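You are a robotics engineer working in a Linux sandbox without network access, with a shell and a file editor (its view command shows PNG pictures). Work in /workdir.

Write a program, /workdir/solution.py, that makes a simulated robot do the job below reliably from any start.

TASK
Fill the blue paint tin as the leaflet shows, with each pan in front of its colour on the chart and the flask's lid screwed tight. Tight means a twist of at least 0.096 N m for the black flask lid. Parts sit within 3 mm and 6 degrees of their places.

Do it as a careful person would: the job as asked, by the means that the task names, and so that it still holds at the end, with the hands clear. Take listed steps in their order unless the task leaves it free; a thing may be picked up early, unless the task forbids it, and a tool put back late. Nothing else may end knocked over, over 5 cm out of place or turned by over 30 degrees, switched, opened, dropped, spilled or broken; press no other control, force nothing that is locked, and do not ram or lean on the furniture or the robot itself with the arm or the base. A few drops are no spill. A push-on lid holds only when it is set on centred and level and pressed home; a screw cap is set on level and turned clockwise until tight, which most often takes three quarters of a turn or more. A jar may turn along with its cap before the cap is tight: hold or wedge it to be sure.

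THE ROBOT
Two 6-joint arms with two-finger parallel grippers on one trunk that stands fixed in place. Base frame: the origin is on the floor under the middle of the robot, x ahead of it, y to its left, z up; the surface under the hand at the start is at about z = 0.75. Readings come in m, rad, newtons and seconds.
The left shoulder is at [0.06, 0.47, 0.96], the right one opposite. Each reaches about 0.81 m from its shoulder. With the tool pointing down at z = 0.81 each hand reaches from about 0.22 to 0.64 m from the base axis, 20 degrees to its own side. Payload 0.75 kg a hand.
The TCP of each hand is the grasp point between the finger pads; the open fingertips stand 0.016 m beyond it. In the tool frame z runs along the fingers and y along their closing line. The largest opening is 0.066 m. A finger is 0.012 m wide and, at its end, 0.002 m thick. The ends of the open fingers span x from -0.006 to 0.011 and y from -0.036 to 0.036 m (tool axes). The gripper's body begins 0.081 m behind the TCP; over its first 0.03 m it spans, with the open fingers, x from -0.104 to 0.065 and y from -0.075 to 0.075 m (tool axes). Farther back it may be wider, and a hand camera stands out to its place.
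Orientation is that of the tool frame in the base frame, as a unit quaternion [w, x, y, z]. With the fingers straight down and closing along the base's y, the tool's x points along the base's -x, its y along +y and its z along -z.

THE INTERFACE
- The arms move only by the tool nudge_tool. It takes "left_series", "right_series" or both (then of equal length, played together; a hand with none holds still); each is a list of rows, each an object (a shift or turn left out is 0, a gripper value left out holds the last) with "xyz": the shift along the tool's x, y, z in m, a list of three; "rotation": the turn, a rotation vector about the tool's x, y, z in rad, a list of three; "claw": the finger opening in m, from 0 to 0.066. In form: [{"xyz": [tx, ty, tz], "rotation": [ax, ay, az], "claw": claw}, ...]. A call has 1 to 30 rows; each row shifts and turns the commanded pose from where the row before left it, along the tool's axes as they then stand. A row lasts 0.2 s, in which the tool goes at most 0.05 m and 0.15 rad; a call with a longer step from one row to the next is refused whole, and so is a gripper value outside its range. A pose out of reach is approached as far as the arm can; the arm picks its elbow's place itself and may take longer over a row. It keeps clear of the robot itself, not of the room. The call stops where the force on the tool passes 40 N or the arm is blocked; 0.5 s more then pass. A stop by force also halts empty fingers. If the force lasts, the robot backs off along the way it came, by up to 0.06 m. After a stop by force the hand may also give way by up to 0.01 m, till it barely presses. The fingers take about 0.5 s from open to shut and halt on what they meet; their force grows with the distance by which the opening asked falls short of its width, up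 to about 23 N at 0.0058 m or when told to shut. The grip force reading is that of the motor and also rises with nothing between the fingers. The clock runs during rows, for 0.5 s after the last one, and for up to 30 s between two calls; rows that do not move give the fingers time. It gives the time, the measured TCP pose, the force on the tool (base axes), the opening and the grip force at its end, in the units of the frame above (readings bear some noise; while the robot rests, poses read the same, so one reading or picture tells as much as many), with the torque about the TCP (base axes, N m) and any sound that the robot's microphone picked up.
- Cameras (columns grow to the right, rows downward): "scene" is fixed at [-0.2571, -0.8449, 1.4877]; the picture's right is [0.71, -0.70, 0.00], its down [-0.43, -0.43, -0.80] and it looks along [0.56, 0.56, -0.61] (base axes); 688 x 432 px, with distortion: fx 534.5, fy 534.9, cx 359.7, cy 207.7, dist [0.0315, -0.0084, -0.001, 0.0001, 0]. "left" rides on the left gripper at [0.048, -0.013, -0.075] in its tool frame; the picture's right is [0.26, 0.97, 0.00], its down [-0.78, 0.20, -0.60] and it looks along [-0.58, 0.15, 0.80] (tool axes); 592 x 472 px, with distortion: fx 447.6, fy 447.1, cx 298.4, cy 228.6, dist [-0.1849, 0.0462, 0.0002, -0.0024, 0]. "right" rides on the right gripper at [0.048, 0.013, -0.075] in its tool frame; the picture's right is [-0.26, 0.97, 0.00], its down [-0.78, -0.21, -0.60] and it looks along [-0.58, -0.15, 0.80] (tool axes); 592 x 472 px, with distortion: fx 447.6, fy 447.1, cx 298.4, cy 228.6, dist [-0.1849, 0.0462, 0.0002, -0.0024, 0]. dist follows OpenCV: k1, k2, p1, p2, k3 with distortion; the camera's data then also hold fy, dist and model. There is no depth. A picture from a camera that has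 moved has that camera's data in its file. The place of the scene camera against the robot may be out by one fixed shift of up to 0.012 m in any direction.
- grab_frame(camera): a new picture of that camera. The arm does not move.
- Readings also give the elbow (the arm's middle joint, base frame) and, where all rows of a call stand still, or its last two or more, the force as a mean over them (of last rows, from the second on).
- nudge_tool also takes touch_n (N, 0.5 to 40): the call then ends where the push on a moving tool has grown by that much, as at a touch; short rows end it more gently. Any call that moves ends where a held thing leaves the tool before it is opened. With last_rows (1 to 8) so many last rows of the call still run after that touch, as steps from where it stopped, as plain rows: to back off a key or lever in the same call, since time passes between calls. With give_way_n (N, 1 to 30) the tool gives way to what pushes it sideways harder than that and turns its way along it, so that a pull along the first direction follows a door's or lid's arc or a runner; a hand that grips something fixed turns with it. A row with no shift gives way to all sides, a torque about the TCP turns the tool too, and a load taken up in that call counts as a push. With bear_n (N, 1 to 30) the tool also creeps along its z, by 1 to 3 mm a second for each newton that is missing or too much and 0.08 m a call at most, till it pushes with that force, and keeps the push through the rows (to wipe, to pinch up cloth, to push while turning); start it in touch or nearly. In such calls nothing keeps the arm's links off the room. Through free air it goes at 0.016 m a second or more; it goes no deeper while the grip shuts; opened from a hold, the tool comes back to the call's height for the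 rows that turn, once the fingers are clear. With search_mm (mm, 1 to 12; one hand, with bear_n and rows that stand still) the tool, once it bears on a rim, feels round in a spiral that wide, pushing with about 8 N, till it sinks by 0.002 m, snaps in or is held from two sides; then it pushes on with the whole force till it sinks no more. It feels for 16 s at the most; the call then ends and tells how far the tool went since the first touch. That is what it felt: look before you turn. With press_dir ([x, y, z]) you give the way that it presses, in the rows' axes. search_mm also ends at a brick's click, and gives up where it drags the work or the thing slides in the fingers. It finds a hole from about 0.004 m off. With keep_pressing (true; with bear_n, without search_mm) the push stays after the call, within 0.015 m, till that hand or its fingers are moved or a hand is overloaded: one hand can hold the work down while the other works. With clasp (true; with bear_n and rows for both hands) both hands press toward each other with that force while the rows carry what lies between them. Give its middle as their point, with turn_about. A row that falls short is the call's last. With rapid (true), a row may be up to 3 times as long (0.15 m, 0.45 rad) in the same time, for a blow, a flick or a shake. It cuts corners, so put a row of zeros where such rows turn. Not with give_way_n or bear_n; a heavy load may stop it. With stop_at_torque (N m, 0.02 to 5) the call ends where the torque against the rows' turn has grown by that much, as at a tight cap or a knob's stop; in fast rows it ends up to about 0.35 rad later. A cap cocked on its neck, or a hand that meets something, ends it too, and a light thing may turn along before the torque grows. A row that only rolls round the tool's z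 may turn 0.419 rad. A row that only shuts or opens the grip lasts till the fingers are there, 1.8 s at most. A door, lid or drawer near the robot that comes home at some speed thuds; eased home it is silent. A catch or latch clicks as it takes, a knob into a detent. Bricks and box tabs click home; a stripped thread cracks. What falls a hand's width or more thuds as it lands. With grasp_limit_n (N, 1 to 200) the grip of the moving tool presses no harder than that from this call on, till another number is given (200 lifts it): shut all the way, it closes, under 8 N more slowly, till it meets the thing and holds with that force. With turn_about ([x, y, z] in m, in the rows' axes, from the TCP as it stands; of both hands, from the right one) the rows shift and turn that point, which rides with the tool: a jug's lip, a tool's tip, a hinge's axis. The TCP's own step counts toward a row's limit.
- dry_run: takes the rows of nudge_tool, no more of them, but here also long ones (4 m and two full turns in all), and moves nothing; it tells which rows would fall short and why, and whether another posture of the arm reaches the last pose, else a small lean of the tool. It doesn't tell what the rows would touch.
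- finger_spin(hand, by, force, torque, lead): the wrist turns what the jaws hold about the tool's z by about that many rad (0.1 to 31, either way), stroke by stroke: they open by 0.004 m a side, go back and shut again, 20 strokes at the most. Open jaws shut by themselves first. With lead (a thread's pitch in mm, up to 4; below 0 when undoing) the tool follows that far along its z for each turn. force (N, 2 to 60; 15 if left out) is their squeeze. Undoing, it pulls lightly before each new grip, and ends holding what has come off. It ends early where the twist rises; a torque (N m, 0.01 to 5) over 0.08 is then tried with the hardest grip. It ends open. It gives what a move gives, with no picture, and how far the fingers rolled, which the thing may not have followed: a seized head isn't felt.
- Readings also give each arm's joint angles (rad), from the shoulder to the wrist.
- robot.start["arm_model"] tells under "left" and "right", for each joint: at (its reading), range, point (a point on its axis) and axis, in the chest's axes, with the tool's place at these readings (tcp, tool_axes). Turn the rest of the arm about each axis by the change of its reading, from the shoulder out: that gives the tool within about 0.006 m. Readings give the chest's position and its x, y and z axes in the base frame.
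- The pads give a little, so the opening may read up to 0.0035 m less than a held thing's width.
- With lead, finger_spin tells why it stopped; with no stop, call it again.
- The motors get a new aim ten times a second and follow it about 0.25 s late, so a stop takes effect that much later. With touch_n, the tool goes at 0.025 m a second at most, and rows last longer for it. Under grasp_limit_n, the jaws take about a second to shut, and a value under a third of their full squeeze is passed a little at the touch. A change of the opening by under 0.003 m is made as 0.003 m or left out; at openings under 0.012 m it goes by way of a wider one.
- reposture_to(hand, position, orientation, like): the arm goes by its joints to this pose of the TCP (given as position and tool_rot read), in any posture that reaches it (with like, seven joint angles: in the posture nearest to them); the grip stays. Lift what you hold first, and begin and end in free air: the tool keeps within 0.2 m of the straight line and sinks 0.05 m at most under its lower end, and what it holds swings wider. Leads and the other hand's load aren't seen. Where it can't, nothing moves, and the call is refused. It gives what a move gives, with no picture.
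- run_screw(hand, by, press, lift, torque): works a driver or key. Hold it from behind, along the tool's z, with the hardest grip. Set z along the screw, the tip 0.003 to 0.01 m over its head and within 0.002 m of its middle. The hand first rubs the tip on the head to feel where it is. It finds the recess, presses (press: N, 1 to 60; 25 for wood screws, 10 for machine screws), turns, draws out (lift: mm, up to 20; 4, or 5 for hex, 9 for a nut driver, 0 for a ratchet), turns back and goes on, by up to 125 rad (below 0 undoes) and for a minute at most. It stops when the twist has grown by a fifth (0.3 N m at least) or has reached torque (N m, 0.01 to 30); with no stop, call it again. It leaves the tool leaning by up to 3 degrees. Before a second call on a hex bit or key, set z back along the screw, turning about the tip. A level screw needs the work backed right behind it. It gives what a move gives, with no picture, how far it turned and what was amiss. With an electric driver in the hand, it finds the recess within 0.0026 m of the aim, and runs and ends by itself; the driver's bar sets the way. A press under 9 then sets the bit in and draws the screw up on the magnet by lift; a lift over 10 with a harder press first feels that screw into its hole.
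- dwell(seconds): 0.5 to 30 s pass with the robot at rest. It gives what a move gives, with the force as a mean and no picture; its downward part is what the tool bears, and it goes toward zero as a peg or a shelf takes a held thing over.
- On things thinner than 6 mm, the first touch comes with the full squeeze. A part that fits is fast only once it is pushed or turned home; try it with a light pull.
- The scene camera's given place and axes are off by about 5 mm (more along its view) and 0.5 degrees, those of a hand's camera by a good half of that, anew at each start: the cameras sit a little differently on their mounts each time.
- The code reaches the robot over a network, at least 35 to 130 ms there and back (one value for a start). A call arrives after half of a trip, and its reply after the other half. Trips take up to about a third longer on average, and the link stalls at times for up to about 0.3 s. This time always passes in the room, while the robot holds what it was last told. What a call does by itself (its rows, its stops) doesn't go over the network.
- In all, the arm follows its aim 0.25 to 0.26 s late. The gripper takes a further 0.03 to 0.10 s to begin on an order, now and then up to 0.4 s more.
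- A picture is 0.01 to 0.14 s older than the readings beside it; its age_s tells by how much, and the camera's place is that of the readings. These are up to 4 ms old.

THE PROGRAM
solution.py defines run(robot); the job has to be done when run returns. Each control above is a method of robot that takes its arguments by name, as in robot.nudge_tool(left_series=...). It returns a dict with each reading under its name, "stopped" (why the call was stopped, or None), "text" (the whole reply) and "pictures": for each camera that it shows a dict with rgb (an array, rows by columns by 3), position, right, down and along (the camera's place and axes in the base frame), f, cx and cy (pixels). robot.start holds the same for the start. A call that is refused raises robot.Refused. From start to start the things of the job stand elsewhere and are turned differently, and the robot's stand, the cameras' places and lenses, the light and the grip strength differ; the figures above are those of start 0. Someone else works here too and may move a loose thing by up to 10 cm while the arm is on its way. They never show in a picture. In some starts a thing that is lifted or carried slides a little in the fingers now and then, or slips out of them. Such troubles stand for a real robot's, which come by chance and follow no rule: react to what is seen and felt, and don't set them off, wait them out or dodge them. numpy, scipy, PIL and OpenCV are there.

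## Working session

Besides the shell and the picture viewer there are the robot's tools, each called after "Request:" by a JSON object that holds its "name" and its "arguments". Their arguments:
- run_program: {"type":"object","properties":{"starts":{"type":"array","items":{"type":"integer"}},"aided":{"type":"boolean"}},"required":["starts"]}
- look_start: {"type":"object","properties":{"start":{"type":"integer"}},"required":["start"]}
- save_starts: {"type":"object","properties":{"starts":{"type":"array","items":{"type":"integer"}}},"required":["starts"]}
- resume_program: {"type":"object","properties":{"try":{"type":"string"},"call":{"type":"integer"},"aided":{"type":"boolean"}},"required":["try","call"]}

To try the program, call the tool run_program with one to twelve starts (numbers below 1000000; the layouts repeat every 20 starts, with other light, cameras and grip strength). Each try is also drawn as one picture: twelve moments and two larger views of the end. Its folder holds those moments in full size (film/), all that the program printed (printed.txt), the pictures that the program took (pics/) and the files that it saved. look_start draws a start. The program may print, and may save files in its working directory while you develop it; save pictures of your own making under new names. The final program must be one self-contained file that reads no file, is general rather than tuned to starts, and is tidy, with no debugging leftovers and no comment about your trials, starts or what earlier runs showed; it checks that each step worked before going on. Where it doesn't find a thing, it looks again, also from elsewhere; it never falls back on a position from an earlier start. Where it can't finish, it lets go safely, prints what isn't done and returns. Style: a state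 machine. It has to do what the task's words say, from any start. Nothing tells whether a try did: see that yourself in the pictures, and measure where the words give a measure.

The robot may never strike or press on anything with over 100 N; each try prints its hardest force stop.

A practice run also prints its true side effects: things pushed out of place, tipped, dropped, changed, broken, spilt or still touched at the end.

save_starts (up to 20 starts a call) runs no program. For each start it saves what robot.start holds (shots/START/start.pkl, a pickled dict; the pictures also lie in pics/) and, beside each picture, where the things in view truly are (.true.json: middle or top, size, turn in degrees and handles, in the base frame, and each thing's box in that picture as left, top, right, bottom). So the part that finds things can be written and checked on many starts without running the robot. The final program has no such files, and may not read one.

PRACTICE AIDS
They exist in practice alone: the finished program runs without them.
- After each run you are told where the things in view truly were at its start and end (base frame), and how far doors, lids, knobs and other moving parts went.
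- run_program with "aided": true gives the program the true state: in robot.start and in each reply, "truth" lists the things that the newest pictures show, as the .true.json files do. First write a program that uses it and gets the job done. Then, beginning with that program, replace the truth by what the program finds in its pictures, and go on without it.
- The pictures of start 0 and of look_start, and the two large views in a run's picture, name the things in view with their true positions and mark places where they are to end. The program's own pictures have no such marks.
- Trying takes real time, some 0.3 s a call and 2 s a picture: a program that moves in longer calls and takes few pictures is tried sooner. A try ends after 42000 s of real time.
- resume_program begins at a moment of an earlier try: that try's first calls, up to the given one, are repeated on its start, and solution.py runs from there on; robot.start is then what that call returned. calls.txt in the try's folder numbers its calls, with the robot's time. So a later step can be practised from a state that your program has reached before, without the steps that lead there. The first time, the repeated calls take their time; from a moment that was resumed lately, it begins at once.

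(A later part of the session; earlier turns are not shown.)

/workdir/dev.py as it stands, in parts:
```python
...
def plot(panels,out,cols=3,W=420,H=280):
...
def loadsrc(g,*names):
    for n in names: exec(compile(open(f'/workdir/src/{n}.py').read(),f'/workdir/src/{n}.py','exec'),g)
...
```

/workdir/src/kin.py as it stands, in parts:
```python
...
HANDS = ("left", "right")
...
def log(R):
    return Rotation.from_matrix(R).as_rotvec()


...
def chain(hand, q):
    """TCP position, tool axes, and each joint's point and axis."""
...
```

```bash
cd /workdir && head -230 runs/012_start2/printed.txt
```

```text
PREPARE None
LOCATE_TIN None
   look 1 left True [-409.1  -60.    -4.2  -38.9  -32.3   14.5] t 12.6
   look 2 left True [ 2.4  1.2  2.3 -4.5 -2.2  7.2] t 15.5
     anchor [413.4  52.9 770.7   0.    0.   -0.8]
SURVEY None
   look 3 left True [ 1.9  0.7  1.7 -4.8 -1.4  4.8] t 18.1
     seen [('orange pan', [40, 165, 2]), ('purple pan', [-19, 225, -3]), ('teal pan', [42, 226, -5]), ('green pan', [-34, 147, 0]), ('brush', [114, 208, 16])]
   look 4 right True [ -0.3  18.3   1.2  -2.8  -1.  -21.5] t 28.7
     seen [('orange pan', [42, 167, -1])]
   look 5 right True [ 0.7  1.   0.6 -3.9 -2.4 -1.7] t 31.8
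     seen [('yellow pan', [-19, -225, 2]), ('red pan', [41, -165, 0]), ('blue pan', [-19, -165, -1]), ('brown pan', [42, -226, -4]), ('flask', [115, -175, 1])]
PLAN yellow pan right cost 12.6 tilt 0 [ -38. -137.    0.    0.    0.    0.]
PICK yellow pan
   look 6 right True [ 0.5  0.2 -0.4  1.8  1.2 -2. ] t 37.0
     fit yellow pan 1.0 [ -19.  -225.2    1.2    0.6    0.1    5.1]
     seen [('yellow pan', [-19, -225, 1]), ('blue pan', [-19, -165, -1]), ('brown pan', [41, -225, -1])]
     move 10 [-0.1  2.5  4.9 10.1 -6.5  8. ] q3 1.71
     move 10 [ 0.1 -0.9 -0.4 -4.   2.9 -5.4] q3 1.70
   look 7 right True [ 0.2  0.1 -0.2  0.8  0.3 -0.4] t 40.8
     fit yellow pan 1.0 [ -19.1 -225.1    0.6    0.7   -0.1    5. ]
     move 10 [-0.1 -0.1  0.3 -3.1  1.7 -2.8] q3 1.71
     gap 28.9 held [ 0.   0.2 -0.2  0.2 -0.2  0.2]
CARRY yellow pan
   look 8 right True [ 0.2 -0.  -0.1  0.5 -0.4 -0.3] t 46.7
     fit yellow pan 1.0 [ -42.4 -139.8   34.4    0.5    0.1    0.1]
SET_DOWN yellow pan
     move 10 [ 3.   3.3  1.6  8.2 -8.6 -0.6] q3 1.40
   look 9 right True [ 0.1  0.4 -0.1  0.6 -0.3  0.1] t 48.6
     fit yellow pan 1.0 [ -34.8 -133.2    6.5    0.5   -0.7   -0.1]
     move 3 [ 2.2  1.4  1.3  1.1 -6.9 -2. ] q3 1.40
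RELEASE yellow pan
   look 10 right True [-0.   0.1 -0.1  0.3 -0.2  0.4] t 53.2
     fit yellow pan 1.0 [ -35.8 -135.9    0.5    1.     0.2    0.1]
PLAN yellow pan left cost 4.9 tilt 20 final
PICK yellow pan
   look 11 left True [-0.9  3.6 -0.6  4.3  4.2  6.5] t 66.4
     fit yellow pan 1.0 [ -36.2 -135.4    1.3   -0.3    0.1   -0.2]
     seen [('yellow pan', [-36, -135, 1]), ('red pan', [41, -165, 0]), ('blue pan', [-19, -165, 0])]
     move 10 [-0.3 -1.9  0.2 -3.1 -3.5 -4.4] q3 0.77
   look 12 left True [ 0.1  0.4 -0.1 -3.2 -1.6  2. ] t 68.5
     fit yellow pan 1.0 [ -36.1 -135.5    1.    -0.4    0.1   -0.1]
     move 10 [ 1.7 -0.9  2.3 -3.6 -0.8  1.1] q3 0.76
     move 10 [ 0.7  0.1 -0.1 -0.2 -2.4 -1.1] q3 0.77
     gap 28.9 held [ 0.  -0.8  0.3 -0.3  0.   0.2]
CARRY yellow pan
   look 13 left True [ 0.5  3.   1.9  4.9 -2.5 15.4] t 76.9
     fit yellow pan 1.0 [ 14.3 101.7  38.1  -7.9  -4.9   0.6]
INSERT yellow pan
     move 8 [-0.9  1.   1.6  4.5  2.   3. ] q3 1.81
     move 8 [-0.3  0.3  0.7  3.1  1.2 -0.2] q3 1.80
   look 14 left True [-0.1 -0.2  0.2  0.2 -0.3 -0.7] t 79.8
     fit yellow pan 1.0 [16.  98.7 28.  -7.6 -4.6 -0.4]
     move 1.5 [  2.8  -2.6   5.1 -11.9  -8.3   8.1] q3 1.80
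   look 15 left True [ 0.2  0.2 -0.   0.1  0.1  0.4] t 83.3
     fit yellow pan 1.0 [16.4 99.  22.8 -7.6 -4.5 -0.1]
     move 8 [-1.1  1.3 -3.4  5.1 10.1  1. ] q3 1.80
     move 8 [ 0.2 -0.8  0.1  2.  -3.6 -3.4] q3 1.80
   look 16 left True [ 0.  -0.2  0.2 -0.1 -0.5  0.3] t 86.2
     fit yellow pan 1.0 [16.6 97.6 27.3 -7.7 -4.9 -0.5]
     move 1.5 [ 1.1 -0.8  2.8 -6.6 -4.   7. ] q3 1.81
   look 17 left True [ 0.2  0.  -0.   0.1  0.   0.3] t 89.7
     fit yellow pan 1.0 [ 14.7 100.7  20.5  -7.2  -4.2  -0.2]
     move 8 [ 0.2  0.4 -0.3 -1.  -0.4 -1.7] q3 1.81
   look 18 left True [-0.1 -0.2  0.1  0.1 -0.1 -0.5] t 91.2
     fit yellow pan 1.0 [16.4 98.7 26.8 -7.8 -4.7 -0.4]
     move 1.5 [ 1.4 -0.8  2.4 -2.8 -6.6  0.5] q3 1.81
   look 19 left True [ 0.1 -0.1 -0.1  0.1  0.1  0.1] t 94.7
     fit yellow pan 1.0 [ 14.8 100.6  20.   -7.   -4.3  -0.6]
RELEASE yellow pan
   look 20 left True [-0.1 -0.1  0.1 -0.1 -0.2 -1.2] t 97.6
     fit yellow pan 1.0 [ 14.9 101.   18.2  -0.3   0.1  -0.1]
PLAN orange pan left cost 0.0 tilt 0 final
PICK orange pan
   look 21 left False [0. 0. 0. 0. 0. 0.] t 104.5
     fit orange pan 1.0 [ 41.3 164.1   1.4  -0.3  -1.5 172.9]
     seen [('orange pan', [41, 164, 2]), ('teal pan', [41, 225, -1]), ('green pan', [-33, 146, 0])]
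     move 10 [ 1.2 -0.8  0.9 -4.7  0.5  5.5] q3 1.56
   look 22 left False [0. 0. 0. 0. 0. 0.] t 106.6
     fit orange pan 1.0 [ 41.  163.6   0.8  -0.9  -1.3 172.8]
     move 10 [ 0.8 -1.2  0.3 -2.4 -7.2 -1.6] q3 1.57
     move 10 [ 0.5 -1.  -1.1  0.9 -2.1 -2.6] q3 1.56
     move 10 [-0.6  0.3 -0.9  4.   3.5 -2.4] q3 1.56
     gap 28.9 held [-0.   0.1  0.9  0.2  0.3  0.1]
CARRY orange pan
   look 23 left True [-0.6 -0.1  0.2 -0.9  0.1  0.5] t 120.7
     fit orange pan 1.0 [15.4 76.2 37.9 -9.  -4.7 -0. ]
INSERT orange pan
     move 8 [-0.6  2.  -0.8  0.9  1.3 -2.6] q3 1.52
     move 8 [ 1.1 -0.5  0.4  0.9 -0.6 -0.1] q3 1.50
     move 8 [ 0.3 -0.2 -0.6 -0.4  1.4  3.1] q3 1.51
   look 24 left True [-0.  -0.   0.4 -0.5 -0.1  0.1] t 125.0
     fit orange pan 1.0 [16.6 75.7 26.7 -7.9 -4.7 -0.1]
     move 1.5 [ 0.3 -1.   2.  -2.4 -5.9  2. ] q3 1.51
   look 25 left True [ 0.9 -0.3  0.1  0.1 -0.1 -1.4] t 128.7
     fit orange pan 1.0 [14.7 77.6 19.7 -7.2 -4.3 -0.3]
RELEASE orange pan
   look 26 left True [ 0.2 -0.   0.1  0.  -0.3 -0.2] t 131.6
     fit orange pan 1.0 [14.6 77.8 18.7 -0.8  0.2 -0.1]
PLAN red pan right cost 5.6 tilt 25 final
PICK red pan
   look 27 right True [ 1.3 -0.8  0.7  3.9  1.2 -4.8] t 145.2
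     fit red pan 0.0 None
     seen [('red pan', [60, -142, 0])]
     seen [('red pan', [60, -142, 0])]
Trouble: the red pan is not where it was
RECOVER red pan
PLAN red pan right cost 5.6 tilt 25 final
PICK red pan
   look 28 right True [-0.4 -0.8 -0.  -2.  -0.2  0.3] t 147.7
     fit red pan 1.0 [  60.1 -142.3    0.5   -0.1    0.    -2.1]
     seen [('red pan', [60, -142, 1])]
     move 10 [ 1.4  1.3  3.1  3.5 -3.7  2. ] q3 1.42
     move 10 [-0.   0.5  0.1 -0.  -0.5  2.9] q3 1.43
   look 29 right True [-0.1  0.  -0.2  0.6  0.2 -0.5] t 151.2
     fit red pan 1.0 [  60.1 -142.     0.3   -0.    -0.    -2.1]
     move 10 [-1.4 -0.3 -1.4  0.5  2.6  3. ] q3 1.44
     move 10 [-0.8  0.3 -0.6  2.   2.2  0.4] q3 1.43
     gap 28.9 held [-0.  -0.1  0.6 -0.1 -0.1 -0.1]
CARRY red pan
   look 30 right True [ 0.7 -1.3 -1.  -1.9  1.9 -2.6] t 159.4
     fit red pan 1.0 [17.4 52.1 30.8  6.5 -4.7  0.3]
INSERT red pan
     move 8 [ 2.4  0.7  3.3  4.3 -0.4 -7.6] q3 0.82
     move 8 [ 1.5  0.7  1.2  5.9 -4.   1. ] q3 0.83
     move 8 [ 0.5 -1.6 -0.3 -5.8  3.5 -1.4] q3 0.83
   look 31 right True [-0.3  0.1  0.3 -0.2 -0.2  0.5] t 163.4
     fit red pan 1.0 [16.5 54.8 26.9  7.4 -4.7  0.1]
     move 1.5 [ 0.9  2.5  5.3  9.4 -3.6 -1. ] q3 0.81
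   look 32 right True [ 0.2 -0.1 -0.   0.   0.2 -0.4] t 166.8
     fit red pan 1.0 [14.4 55.8 22.9  7.2 -4.2  0.5]
     move 8 [-1.4 -0.9 -6.5 -9.7  2.7  1. ] q3 0.82
     move 8 [ -1.4  -1.8  -5.2 -10.   10.3   0.7] q3 0.82
     move 8 [-0.2  0.8  1.7  1.4 -3.1  1.8] q3 0.82
   look 33 right True [-0.1  0.1  0.   0.   0.   0.2] t 170.8
     fit red pan 1.0 [16.1 57.1 28.8  7.8 -5.   0.3]
     move 1.5 [ 0.6  2.5  5.7  5.5 -2.6  2.4] q3 0.81
   look 34 right True [ 0.2  0.1 -0.1 -0.   0.  -0.8] t 174.5
     fit red pan 1.0 [14.1 55.9 23.3  7.2 -4.   0.8]
     move 8 [ 0.1  0.2 -0.2 -1.8  5.1  3. ] q3 0.81
   look 35 right True [-0.1  0.1 -0.   0.  -0.1  0.8] t 176.0
     fit red pan 1.0 [16.3 56.6 26.8  8.  -4.4  0.5]
     move 1.5 [ 0.3  0.7  4.   0.3 -5.3 -0.2] q3 0.82
   look 36 right True [ 1.   0.4  0.  -0.1  0.2 -4.9] t 179.5
     fit red pan 1.0 [14.6 54.3 21.7  6.6 -4.2  0.5]
     move 8 [-0.2  0.7  0.3  1.1 -0.8 -2.5] q3 0.83
   look 37 right True [ 0.  -0.  -0.1 -0.  -0.   0.1] t 180.9
     fit red pan 1.0 [16.1 57.1 27.2  8.1 -4.7  0.2]
     move 1.5 [  2.7   3.2   8.4  13.4 -11.3  -3.3] q3 0.82
   look 38 right True [ 0.1 -0.1  0.   0.1  0.1  0.2] t 184.7
     fit red pan 1.0 [16.2 56.6 26.1  7.7 -4.8  0.4]
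Trouble: the red pan does not go in
RECOVER red pan
CARRY red pan
   look 39 right True [-0.1  0.1 -0.  -0.1  0.  -0. ] t 186.9
     fit red pan 1.0 [16.7 57.3 40.6  8.1 -5.   0.3]
INSERT red pan
     move 8 [ -2.2  -2.1  -4.  -11.4   7.5   4.7] q3 0.83
     move 8 [ 0.7  2.5  4.3  9.8 -1.4  0.4] q3 0.81
     move 8 [ 1.5  1.4  3.2  4.1 -5.4 -0.8] q3 0.81
   look 40 right True [-0.  -0.  -0.  -0.   0.  -0.1] t 191.1
     fit red pan 1.0 [17.8 57.5 30.2  7.7 -5.1  0.3]
     move 1.5 [ 2.2  0.9  4.8  8.9 -3.8 -2.4] q3 0.83
   look 41 right True [ 0.3  0.   0.1  0.1  0.1 -0.5] t 194.9
     fit red pan 1.0 [15.9 54.2 22.6  7.3 -4.1  0.6]
     move 8 [ 1.6 -0.2  0.3 -1.1 -3.9 -3.2] q3 0.83
     move 8 [-0.7  0.6 -0.6  0.2 -2.4  1.6] q3 0.83
   look 42 right True [-0.1  0.  -0.1 -0.1  0.1  0.1] t 197.6
     fit red pan 1.0 [15.6 57.  26.3  8.1 -4.8  0.4]
     move 1.5 [ 1.2  1.3  4.5  9.3 -1.4 -4. ] q3 0.83
   look 43 right True [ 0.1  0.3  0.   0.1 -0.  -0.5] t 200.9
     fit red pan 1.0 [14.6 54.8 22.2  7.  -4.   0.4]
     move 8 [ 0.3  0.1 -0.5 -4.2  0.7  0.1] q3 0.83
   look 44 right True [ 0. -0. -0. -0. -0.  0.] t 202.4
     fit red pan 1.0 [16.7 56.4 26.5  7.8 -4.7  0.3]
     move 1.5 [ 1.5  1.1  3.1  8.1 -2.8 -6.4] q3 0.83
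   look 45 right True [-0.   0.1 -0.   0.  -0.  -0.1] t 205.7
     fit red pan 1.0 [14.8 54.5 20.7  7.1 -4.1  0.3]
     move 8 [ 0.1  0.1 -0.1  4.4 -1.9 -3.6] q3 0.85
   look 46 right True [ 0.2 -0.2  0.  -0.  -0.2  0.1] t 207.2
     fit red pan 1.0 [16.7 56.3 27.   8.3 -4.8  0.2]
     move 1.5 [ 0.4  1.9  6.   7.4 -5.6  5.6] q3 0.83
   look 47 right True [ 0.1  0.  -0.  -0.   0.  -1. ] t 210.7
     fit red pan 1.0 [13.9 55.3 23.6  7.  -4.3  1. ]
Trouble: the red pan does not go in
RECOVER red pan
CARRY red pan
   look 48 right True [-0.   0.1  0.   0.  -0.  -0.2] t 213.1
     fit red pan 1.0 [15.3 55.7 37.7  8.1 -4.9  0.5]
INSERT red pan
     move 8 [ 1.1  0.5  2.8 -0.6  0.5 -5.4] q3 0.82
     move 8 [ 0.9  1.1  2.8  2.4 -2.6  0.6] q3 0.82
     move 8 [ 0.3  0.7  0.8  2.5 -2.1  1. ] q3 0.83
   look 49 right True [ 0.  -0.1 -0.  -0.  -0.   0.1] t 217.2
     fit red pan 1.0 [16.7 56.8 27.8  7.8 -4.8  0.4]
     move 1.5 [ 0.8  0.7  2.8  2.   1.2 -5.5] q3 0.83
   look 50 right True [ 0.7  0.4  0.  -0.  -0.  -2.9] t 220.8
     fit red pan 1.0 [14.8 54.4 20.4  6.8 -4.   0.1]
     move 8 [ 0.3 -0.3 -1.7 -4.7  4.6  0.3] q3 0.83
     move 8 [-0.6  0.3 -1.9 -5.7  3.1  2.9] q3 0.83
     move 8 [ 0.2  1.4  0.8  6.3  2.3 -2.2] q3 0.84
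   look 51 right True [-0.1  0.  -0.  -0.  -0.   0.3] t 224.8
     fit red pan 1.0 [16.4 57.7 27.8  8.2 -4.5  0.2]
     move 1.5 [ 0.6  0.6  4.   4.6 -1.4 -2.4] q3 0.85
   look 52 right True [ 0.7  0.3 -0.  -0.1  0.1 -4.3] t 228.3
     fit red pan 1.0 [14.7 54.3 21.6  7.  -4.1  0.4]
     move 8 [-0.6 -0.8  0.5 -4.   0.9 -2.3] q3 0.86
   look 53 right True [ 0.1 -0.  -0.  -0.  -0.   0.3] t 229.8
     fit red pan 1.0 [15.8 55.4 27.5  7.8 -4.8  0.1]
     move 1.5 [ 1.2  1.   3.7  6.9 -2.6 -2.7] q3 0.84
   look 54 right True [ 0.2  0.2  0.   0.  -0.  -0. ] t 233.2
     fit red pan 1.0 [14.7 54.5 21.4  7.  -4.1  0.6]
     move 8 [-0.5  0.2  2.2  7.  -1.8  1.7] q3 0.87
     move 8 [-0.7 -0.3  0.5  2.   2.2 -1.5] q3 0.86
   look 55 right True [ 0.1 -0.2 -0.1 -0.2  0.  -0.1] t 236.0
     fit red pan 1.0 [15.7 55.9 27.4  8.1 -4.7  0.1]
     move 1.5 [ 1.5  0.9  3.8  2.5 -6.5 -2.3] q3 0.84
   look 56 right True [-0.1  0.3 -0.  -0.   0.  -0.6] t 239.5
     fit red pan 1.0 [14.8 54.5 21.4  6.7 -4.3  0.6]
Trouble: the red pan does not go in
RECOVER red pan
CARRY red pan
   look 57 right True [ 0.1 -0.   0.1  0.1 -0.1 -0.6] t 241.8
     fit red pan 1.0 [16.7 57.1 38.8  8.3 -5.   0.3]
INSERT red pan
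     move 8 [-0.4 -1.  -0.4 -3.3  2.2 -0.3] q3 0.85
   look 58 right True [ 0.   0.  -0.  -0.  -0.   0.3] t 243.5
     fit red pan 1.0 [16.  55.2 26.6  7.5 -4.7  0.2]
     move 1.5 [ 1.   0.9  2.3  2.6 -1.  -5.1] q3 0.84
   look 59 right True [ 0.6  0.4 -0.  -0.   0.  -3.1] t 247.0
```

View /workdir/runs/012_start2/film.png

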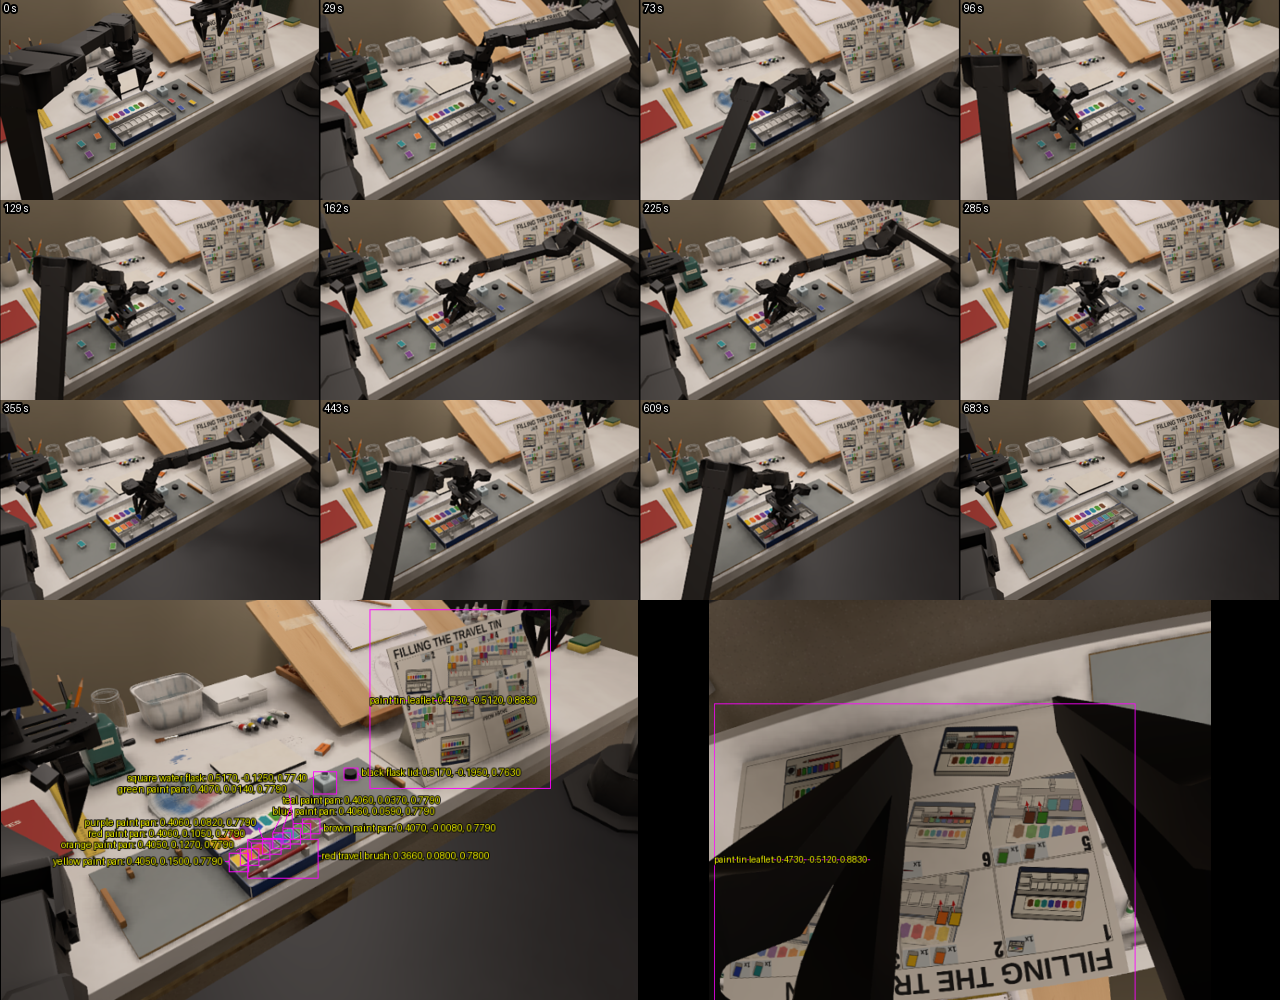

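```bash
cd /workdir && cat > an6.py <<'E'
from dev import *
loadsrc(globals(),'kin','vis','model','arm')
np.set_printoptions(precision=1,formatter={'float':lambda x:'%6.1f'%x})
LOG=pickle.load(open(sys.argv[1]+'/log.pkl','rb'))
t0,t1=float(sys.argv[2]),float(sys.argv[3])
for e in LOG:
    if 'aims' not in e or not t0<e['r']['t']<t1: continue
    a=e['aims'][-1];w=e['learn'][1] if 'learn' in e else None
    print(e['h'][0],'%5.0f'%e['r']['t'],'n%2d'%len(e['aims']),'dq',(e['q']-e['q0'])[:5]*1000,'lag',(e['q']-a)[:5]*1000,'way',''.join('+' if x>=1 else '-' if x<=-1 else '0' for x in w[:5]) if w is not None else 'claw ' if 'goal' not in e else 'force','sag',e['play'][1:3]*1000,'fr',e['play'][7:9]*1000)
E
python3 an6.py runs/012_start2 140 250
```

```text
r   140 n 9 dq [ 651.2  626.6 -589.2  -12.7    5.7] lag [  -5.4  -10.2   14.7    1.4   -2.0] way ++-++ sag [  -8.6   -0.0] fr [  10.5    5.5]
r   145 n20 dq [-466.0  503.1  204.4  519.5 -896.6] lag [   9.5   -4.9    6.0   -0.7    3.2] way -+-+- sag [  -1.2    7.0] fr [   8.8    7.1]
r   148 n 3 dq [  11.2   68.1 -123.2  -47.0    9.9] lag [  -3.0    1.6    1.0    3.6    5.8] way ++--+ sag [   2.9    1.1] fr [   8.5    6.6]
r   150 n 4 dq [   4.6   47.9    9.4   31.2  -60.6] lag [  -2.7   -3.1  -14.7   -0.4    8.7] way ++++- sag [   7.4   -1.8] fr [   8.2    6.3]
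r   151 n 2 dq [   0.6    3.2    4.3    0.1   -2.6] lag [   3.4   -1.8  -16.6    0.0    8.7] way 0++0- sag [   5.7   -5.2] fr [   8.3    9.1]
r   153 n 3 dq [  -0.2   22.3    6.3   15.7  -21.9] lag [   4.0   -1.6  -11.1    4.6    6.7] way 0+++- sag [   6.0   -5.8] fr [   8.3    9.4]
r   154 n 2 dq [   0.2   -0.1   -2.5    0.1    0.3] lag [   2.9   15.3    6.1    9.3    4.2] way 00--+ sag [   6.8   -4.6] fr [   8.3    9.1]
r   156 n 1 dq [  -0.1    0.1   -0.5   -1.3    1.2] lag [   2.4    6.9   -4.7    3.4    7.3] way claw  sag [   6.8   -4.3] fr [   8.3    9.2]
r   159 n15 dq [ 299.6  270.7 -613.3 -148.8   87.7] lag [  -3.4    8.6  -18.6  -10.3   15.1] way ++++- sag [   6.8   -4.3] fr [   8.3    9.2]
r   161 n 2 dq [  -0.3    6.6   -1.4   23.0  -25.5] lag [  -5.4    6.1  -23.3  -10.2   15.7] way ++++- sag [  13.6   -3.7] fr [   7.9    9.3]
r   162 n 2 dq [   0.3    0.2    7.6    6.6   -7.6] lag [  -6.8   15.4  -19.5   -4.6    9.0] way +0++- sag [  12.1   -7.2] fr [   8.0    9.7]
r   163 n 2 dq [  -0.2   -0.0    0.4   -7.4   11.7] lag [  -7.8   18.4  -20.3   -3.9   15.7] way +0+-+ sag [  12.7   -8.3] fr [   7.9    9.7]
r   167 n12 dq [   0.6   12.5  -12.1   10.5    9.3] lag [  -1.9    1.0   -8.6   -5.6   11.0] way force sag [  12.7   -8.7] fr [   7.9    9.4]
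r   168 n 2 dq [   0.3   -0.8   10.9   -1.1  -14.2] lag [   6.2   30.6  -19.1  -12.3   12.4] way --++- sag [  12.7   -8.7] fr [   7.9    9.4]
r   170 n 2 dq [  -2.7   -1.8   -1.6    5.4    9.0] lag [   5.0   38.1  -20.5   -8.6   20.6] way --++0 sag [  17.6   -8.5] fr [  12.3    9.4]
r   171 n 2 dq [   2.1   -9.9    0.6   -2.3   -8.2] lag [  -5.5   32.4  -19.7   -6.9   12.9] way 0-+0- sag [  20.5   -8.3] fr [  13.6    9.4]
r   174 n13 dq [  -1.3   15.3  -17.4    4.0   23.2] lag [   4.1    4.7  -16.6  -10.6   19.8] way force sag [  19.5   -9.0] fr [  13.3    9.5]
r   176 n 2 dq [  -2.0   -6.8    5.6    2.0  -10.2] lag [   3.0   39.4  -31.9   -4.8   24.7] way 0-+0- sag [  19.5   -9.0] fr [  13.3    9.5]
r   180 n12 dq [   3.8    3.0    4.2  -15.0    7.6] lag [  -7.4    0.6  -23.1  -16.5   14.8] way force sag [  20.4  -10.5] fr [  13.4    9.6]
r   181 n 2 dq [  -0.9  -13.2   16.4   14.4  -24.8] lag [   6.7   33.8  -20.6  -10.9   12.9] way --++- sag [  20.4  -10.5] fr [  13.4    9.6]
r   185 n12 dq [   0.2    6.2  -11.8   -6.2   12.4] lag [   1.4   -0.9  -11.3  -12.5    8.6] way force sag [  20.3  -10.6] fr [  13.4    9.6]
r   187 n 6 dq [  -0.3  -24.3    0.3   -5.6   14.9] lag [   7.0    2.0  -17.2  -10.9    8.3] way -+++- sag [  20.3  -10.6] fr [  13.4    9.6]
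r   189 n 3 dq [  -0.3   24.5    5.3    5.0   -5.9] lag [   6.7    7.0  -17.7  -11.9   21.2] way 0+++- sag [  18.4  -10.9] fr [  14.5    9.6]
r   190 n 2 dq [  -0.3   -3.5  -13.5    6.5   -6.0] lag [   4.0   34.0  -10.0   -5.9   18.2] way 0--+- sag [  20.4   -8.9] fr [  14.0    9.5]
r   191 n 2 dq [   0.1    0.3    1.3   -8.7   -0.7] lag [   1.8   13.5  -28.5   -7.6   17.9] way 00+-- sag [  19.6  -13.0] fr [  13.4    6.2]
r   195 n14 dq [  -4.1    5.9   12.3   16.7    0.9] lag [   1.7    1.0  -24.6   -6.4   11.7] way force sag [  20.1  -14.2] fr [  13.3    6.4]
r   196 n 2 dq [   2.5   -7.8    2.1  -11.4  -11.8] lag [  -6.6   34.7  -24.8  -11.4   15.6] way +-+-- sag [  20.1  -14.2] fr [  13.3    6.4]
r   198 n 2 dq [   2.5   -1.1    5.9    5.3   -3.3] lag [  -4.8   33.5  -19.5  -11.5   11.0] way 0-++0 sag [  20.0  -14.7] fr [  13.3    6.6]
r   201 n11 dq [  -2.0    9.0   -8.8   -1.0   17.2] lag [   2.6    1.0  -10.2   -6.6    9.9] way force sag [  20.3  -14.4] fr [  13.3    6.4]
r   202 n 2 dq [   0.2   -6.0    0.9   -2.9   -8.8] lag [   1.0   39.0  -31.5  -16.8   23.3] way 0-++- sag [  20.3  -14.4] fr [  13.3    6.4]
r   206 n11 dq [  -0.3    5.8    4.9    2.7    2.1] lag [  -6.6    3.0  -22.1  -10.4    7.2] way force sag [  21.0  -15.4] fr [  13.4    6.4]
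r   207 n 2 dq [   0.3  -15.8   17.3    5.2  -22.3] lag [  -2.4   30.5  -11.8   -9.0    5.6] way 0-++- sag [  21.0  -15.4] fr [  13.4    6.4]
r   211 n12 dq [   2.0   12.8  -21.9   -8.3   30.8] lag [  -8.6    0.8  -14.5  -10.0   15.1] way force sag [  20.9  -14.3] fr [  13.4    6.4]
r   213 n 6 dq [  -0.5  -34.2   25.4   -0.8  -11.7] lag [   6.9   -0.2   -3.1   -8.7    2.3] way -+++- sag [  20.9  -14.3] fr [  13.4    6.4]
r   215 n 3 dq [  -0.1   27.5  -30.5   -8.9    7.1] lag [   0.9    7.2  -16.8  -14.5   20.8] way 0+--- sag [  20.3  -12.3] fr [  13.3    6.3]
r   216 n 2 dq [   0.1   -0.1    1.8    4.5   -3.5] lag [   0.4   22.5  -28.5  -15.0   19.0] way 00++- sag [  18.6  -14.2] fr [  13.7    5.3]
r   217 n 2 dq [   0.1    0.2    6.6    3.0   -5.8] lag [   1.3   22.1  -23.2  -12.4   13.8] way 00++- sag [  19.0  -15.4] fr [  13.7    5.4]
r   221 n12 dq [  -0.1    9.3    0.5   -1.0   10.4] lag [  -1.7    3.2  -28.1  -15.5   15.4] way force sag [  19.1  -15.8] fr [  13.7    5.6]
r   222 n 2 dq [  -2.0   -7.5    3.3    8.1   -7.8] lag [   6.1   40.4  -32.8  -15.0   24.4] way --++- sag [  19.1  -15.8] fr [  13.7    5.6]
r   224 n 2 dq [   2.0    0.5   -0.8   -1.9    0.1] lag [  -5.6   43.2  -34.5  -17.0   26.5] way +-++- sag [  21.1  -16.8] fr [  14.0    5.4]
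r   225 n 2 dq [  -1.1   -5.9    7.4   10.0  -11.4] lag [   6.5   39.3  -28.0   -7.7   17.0] way --++- sag [  22.9  -17.8] fr [  14.2    5.4]
r   228 n12 dq [   0.7    3.9    5.7   -8.7   10.5] lag [  -8.3    1.9  -24.9  -11.4   14.9] way force sag [  23.1  -19.0] fr [  14.3    5.5]
r   230 n 2 dq [   0.6  -13.6   10.8   -0.3  -11.3] lag [   2.8   33.3  -19.8  -16.7   19.0] way 0-++- sag [  23.1  -19.0] fr [  14.3    5.5]
r   233 n12 dq [  -1.3   15.7  -14.5    2.7   15.5] lag [   1.0    2.8  -14.9  -11.2   13.4] way force sag [  22.0  -17.9] fr [  14.1    5.4]
r   235 n 2 dq [  -0.1  -20.6   22.8   12.0  -24.3] lag [  -1.2   27.6  -11.0   -4.7    9.7] way 0-++- sag [  22.0  -17.9] fr [  14.1    5.4]
r   236 n 2 dq [   0.2    3.9   -4.1   -4.3    4.7] lag [  -2.0    1.3   -3.7   -4.6   11.7] way 0+--+ sag [  20.0  -17.4] fr [  14.0    5.4]
r   240 n12 dq [   1.1   17.3  -21.7  -15.2   22.5] lag [  -6.2    0.7  -16.6  -17.3   14.3] way force sag [  19.1  -16.2] fr [  14.2    5.6]
r   242 n 6 dq [  -1.2  -32.0   12.8    7.1   -4.9] lag [   7.5    2.6  -17.7   -8.9    8.7] way -+++- sag [  19.1  -16.2] fr [  14.2    5.6]
r   244 n 3 dq [  -0.4   21.6   -6.2   -1.7    0.0] lag [   0.9    3.0   -7.6   -8.7   16.9] way 0+-0- sag [  18.8  -16.2] fr [  14.3    5.8]
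r   247 n12 dq [  -0.5   14.0   -8.6    3.7    9.2] lag [   4.4    2.9  -16.1  -13.4   13.9] way force sag [  18.5  -15.4] fr [  14.4    6.1]
r   249 n 1 dq [  -0.1    2.8  -10.7   -4.3    2.9] lag [   1.1   21.3  -26.1  -13.0   17.7] way claw  sag [  18.5  -15.4] fr [  14.4    6.1]
```

```bash
cd /workdir && cat > an7.py <<'E'
from dev import *
loadsrc(globals(),'kin','vis','model','arm')
np.set_printoptions(precision=2,suppress=True)
def grav(h,q):
    p,R,P,A=chain(h,q)
    ms=[((P[1]+P[2])/2,0.7,2),((P[2]+P[4])/2,0.6,3),(P[4]+0.09*R[:,2],0.9,6)]
    g=np.zeros(6)
    for c,m,n in ms:
        g[:n]+=(np.cross(A,c-P)@np.array([0,0,-9.81*m]))[:n]
    return g
def rows(run,h):
    out=[]
    for e in pickle.load(open(run+'/log.pkl','rb')):
        if e.get('h')!=h or 'learn' not in e: continue
        lag,way,tr,J=e['learn'];dq=e['q']-e['q0']
        out.append(dict(t=e['r']['t'],lag=lag*1e3,way=way,dq=dq*1e3,g=grav(h,e['q']),q=e['q'],J=J,n=len(e['aims']),aims=e['aims']))
    return out
if __name__=='__main__':
  panels=[]
  for h in HANDS:
    D=rows(sys.argv[1],h);print(h,len(D))
    L=np.array([d['lag'] for d in D]);W=np.array([d['way'] for d in D]);Q=np.array([d['dq'] for d in D]);G=np.array([d['g'] for d in D]);T=np.array([d['t'] for d in D])
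    q=np.array([d['q'] for d in D])
    for j in range(6):
        ok=(abs(W[:,j])>=1)&(Q[:,j]*W[:,j]>3)
        x=G[:,j] if j not in(0,5) else q[:,j]
        panels.append((f'{h} j{j+1} lag vs grav',[(x[ok&(W[:,j]==s)],L[ok&(W[:,j]==s),j],0) for s in (1,-1)]))
  plot(panels,'v/a.png',3,500,300)
E
python3 an7.py runs/012_start2
```

```text
left 133
right 93
```

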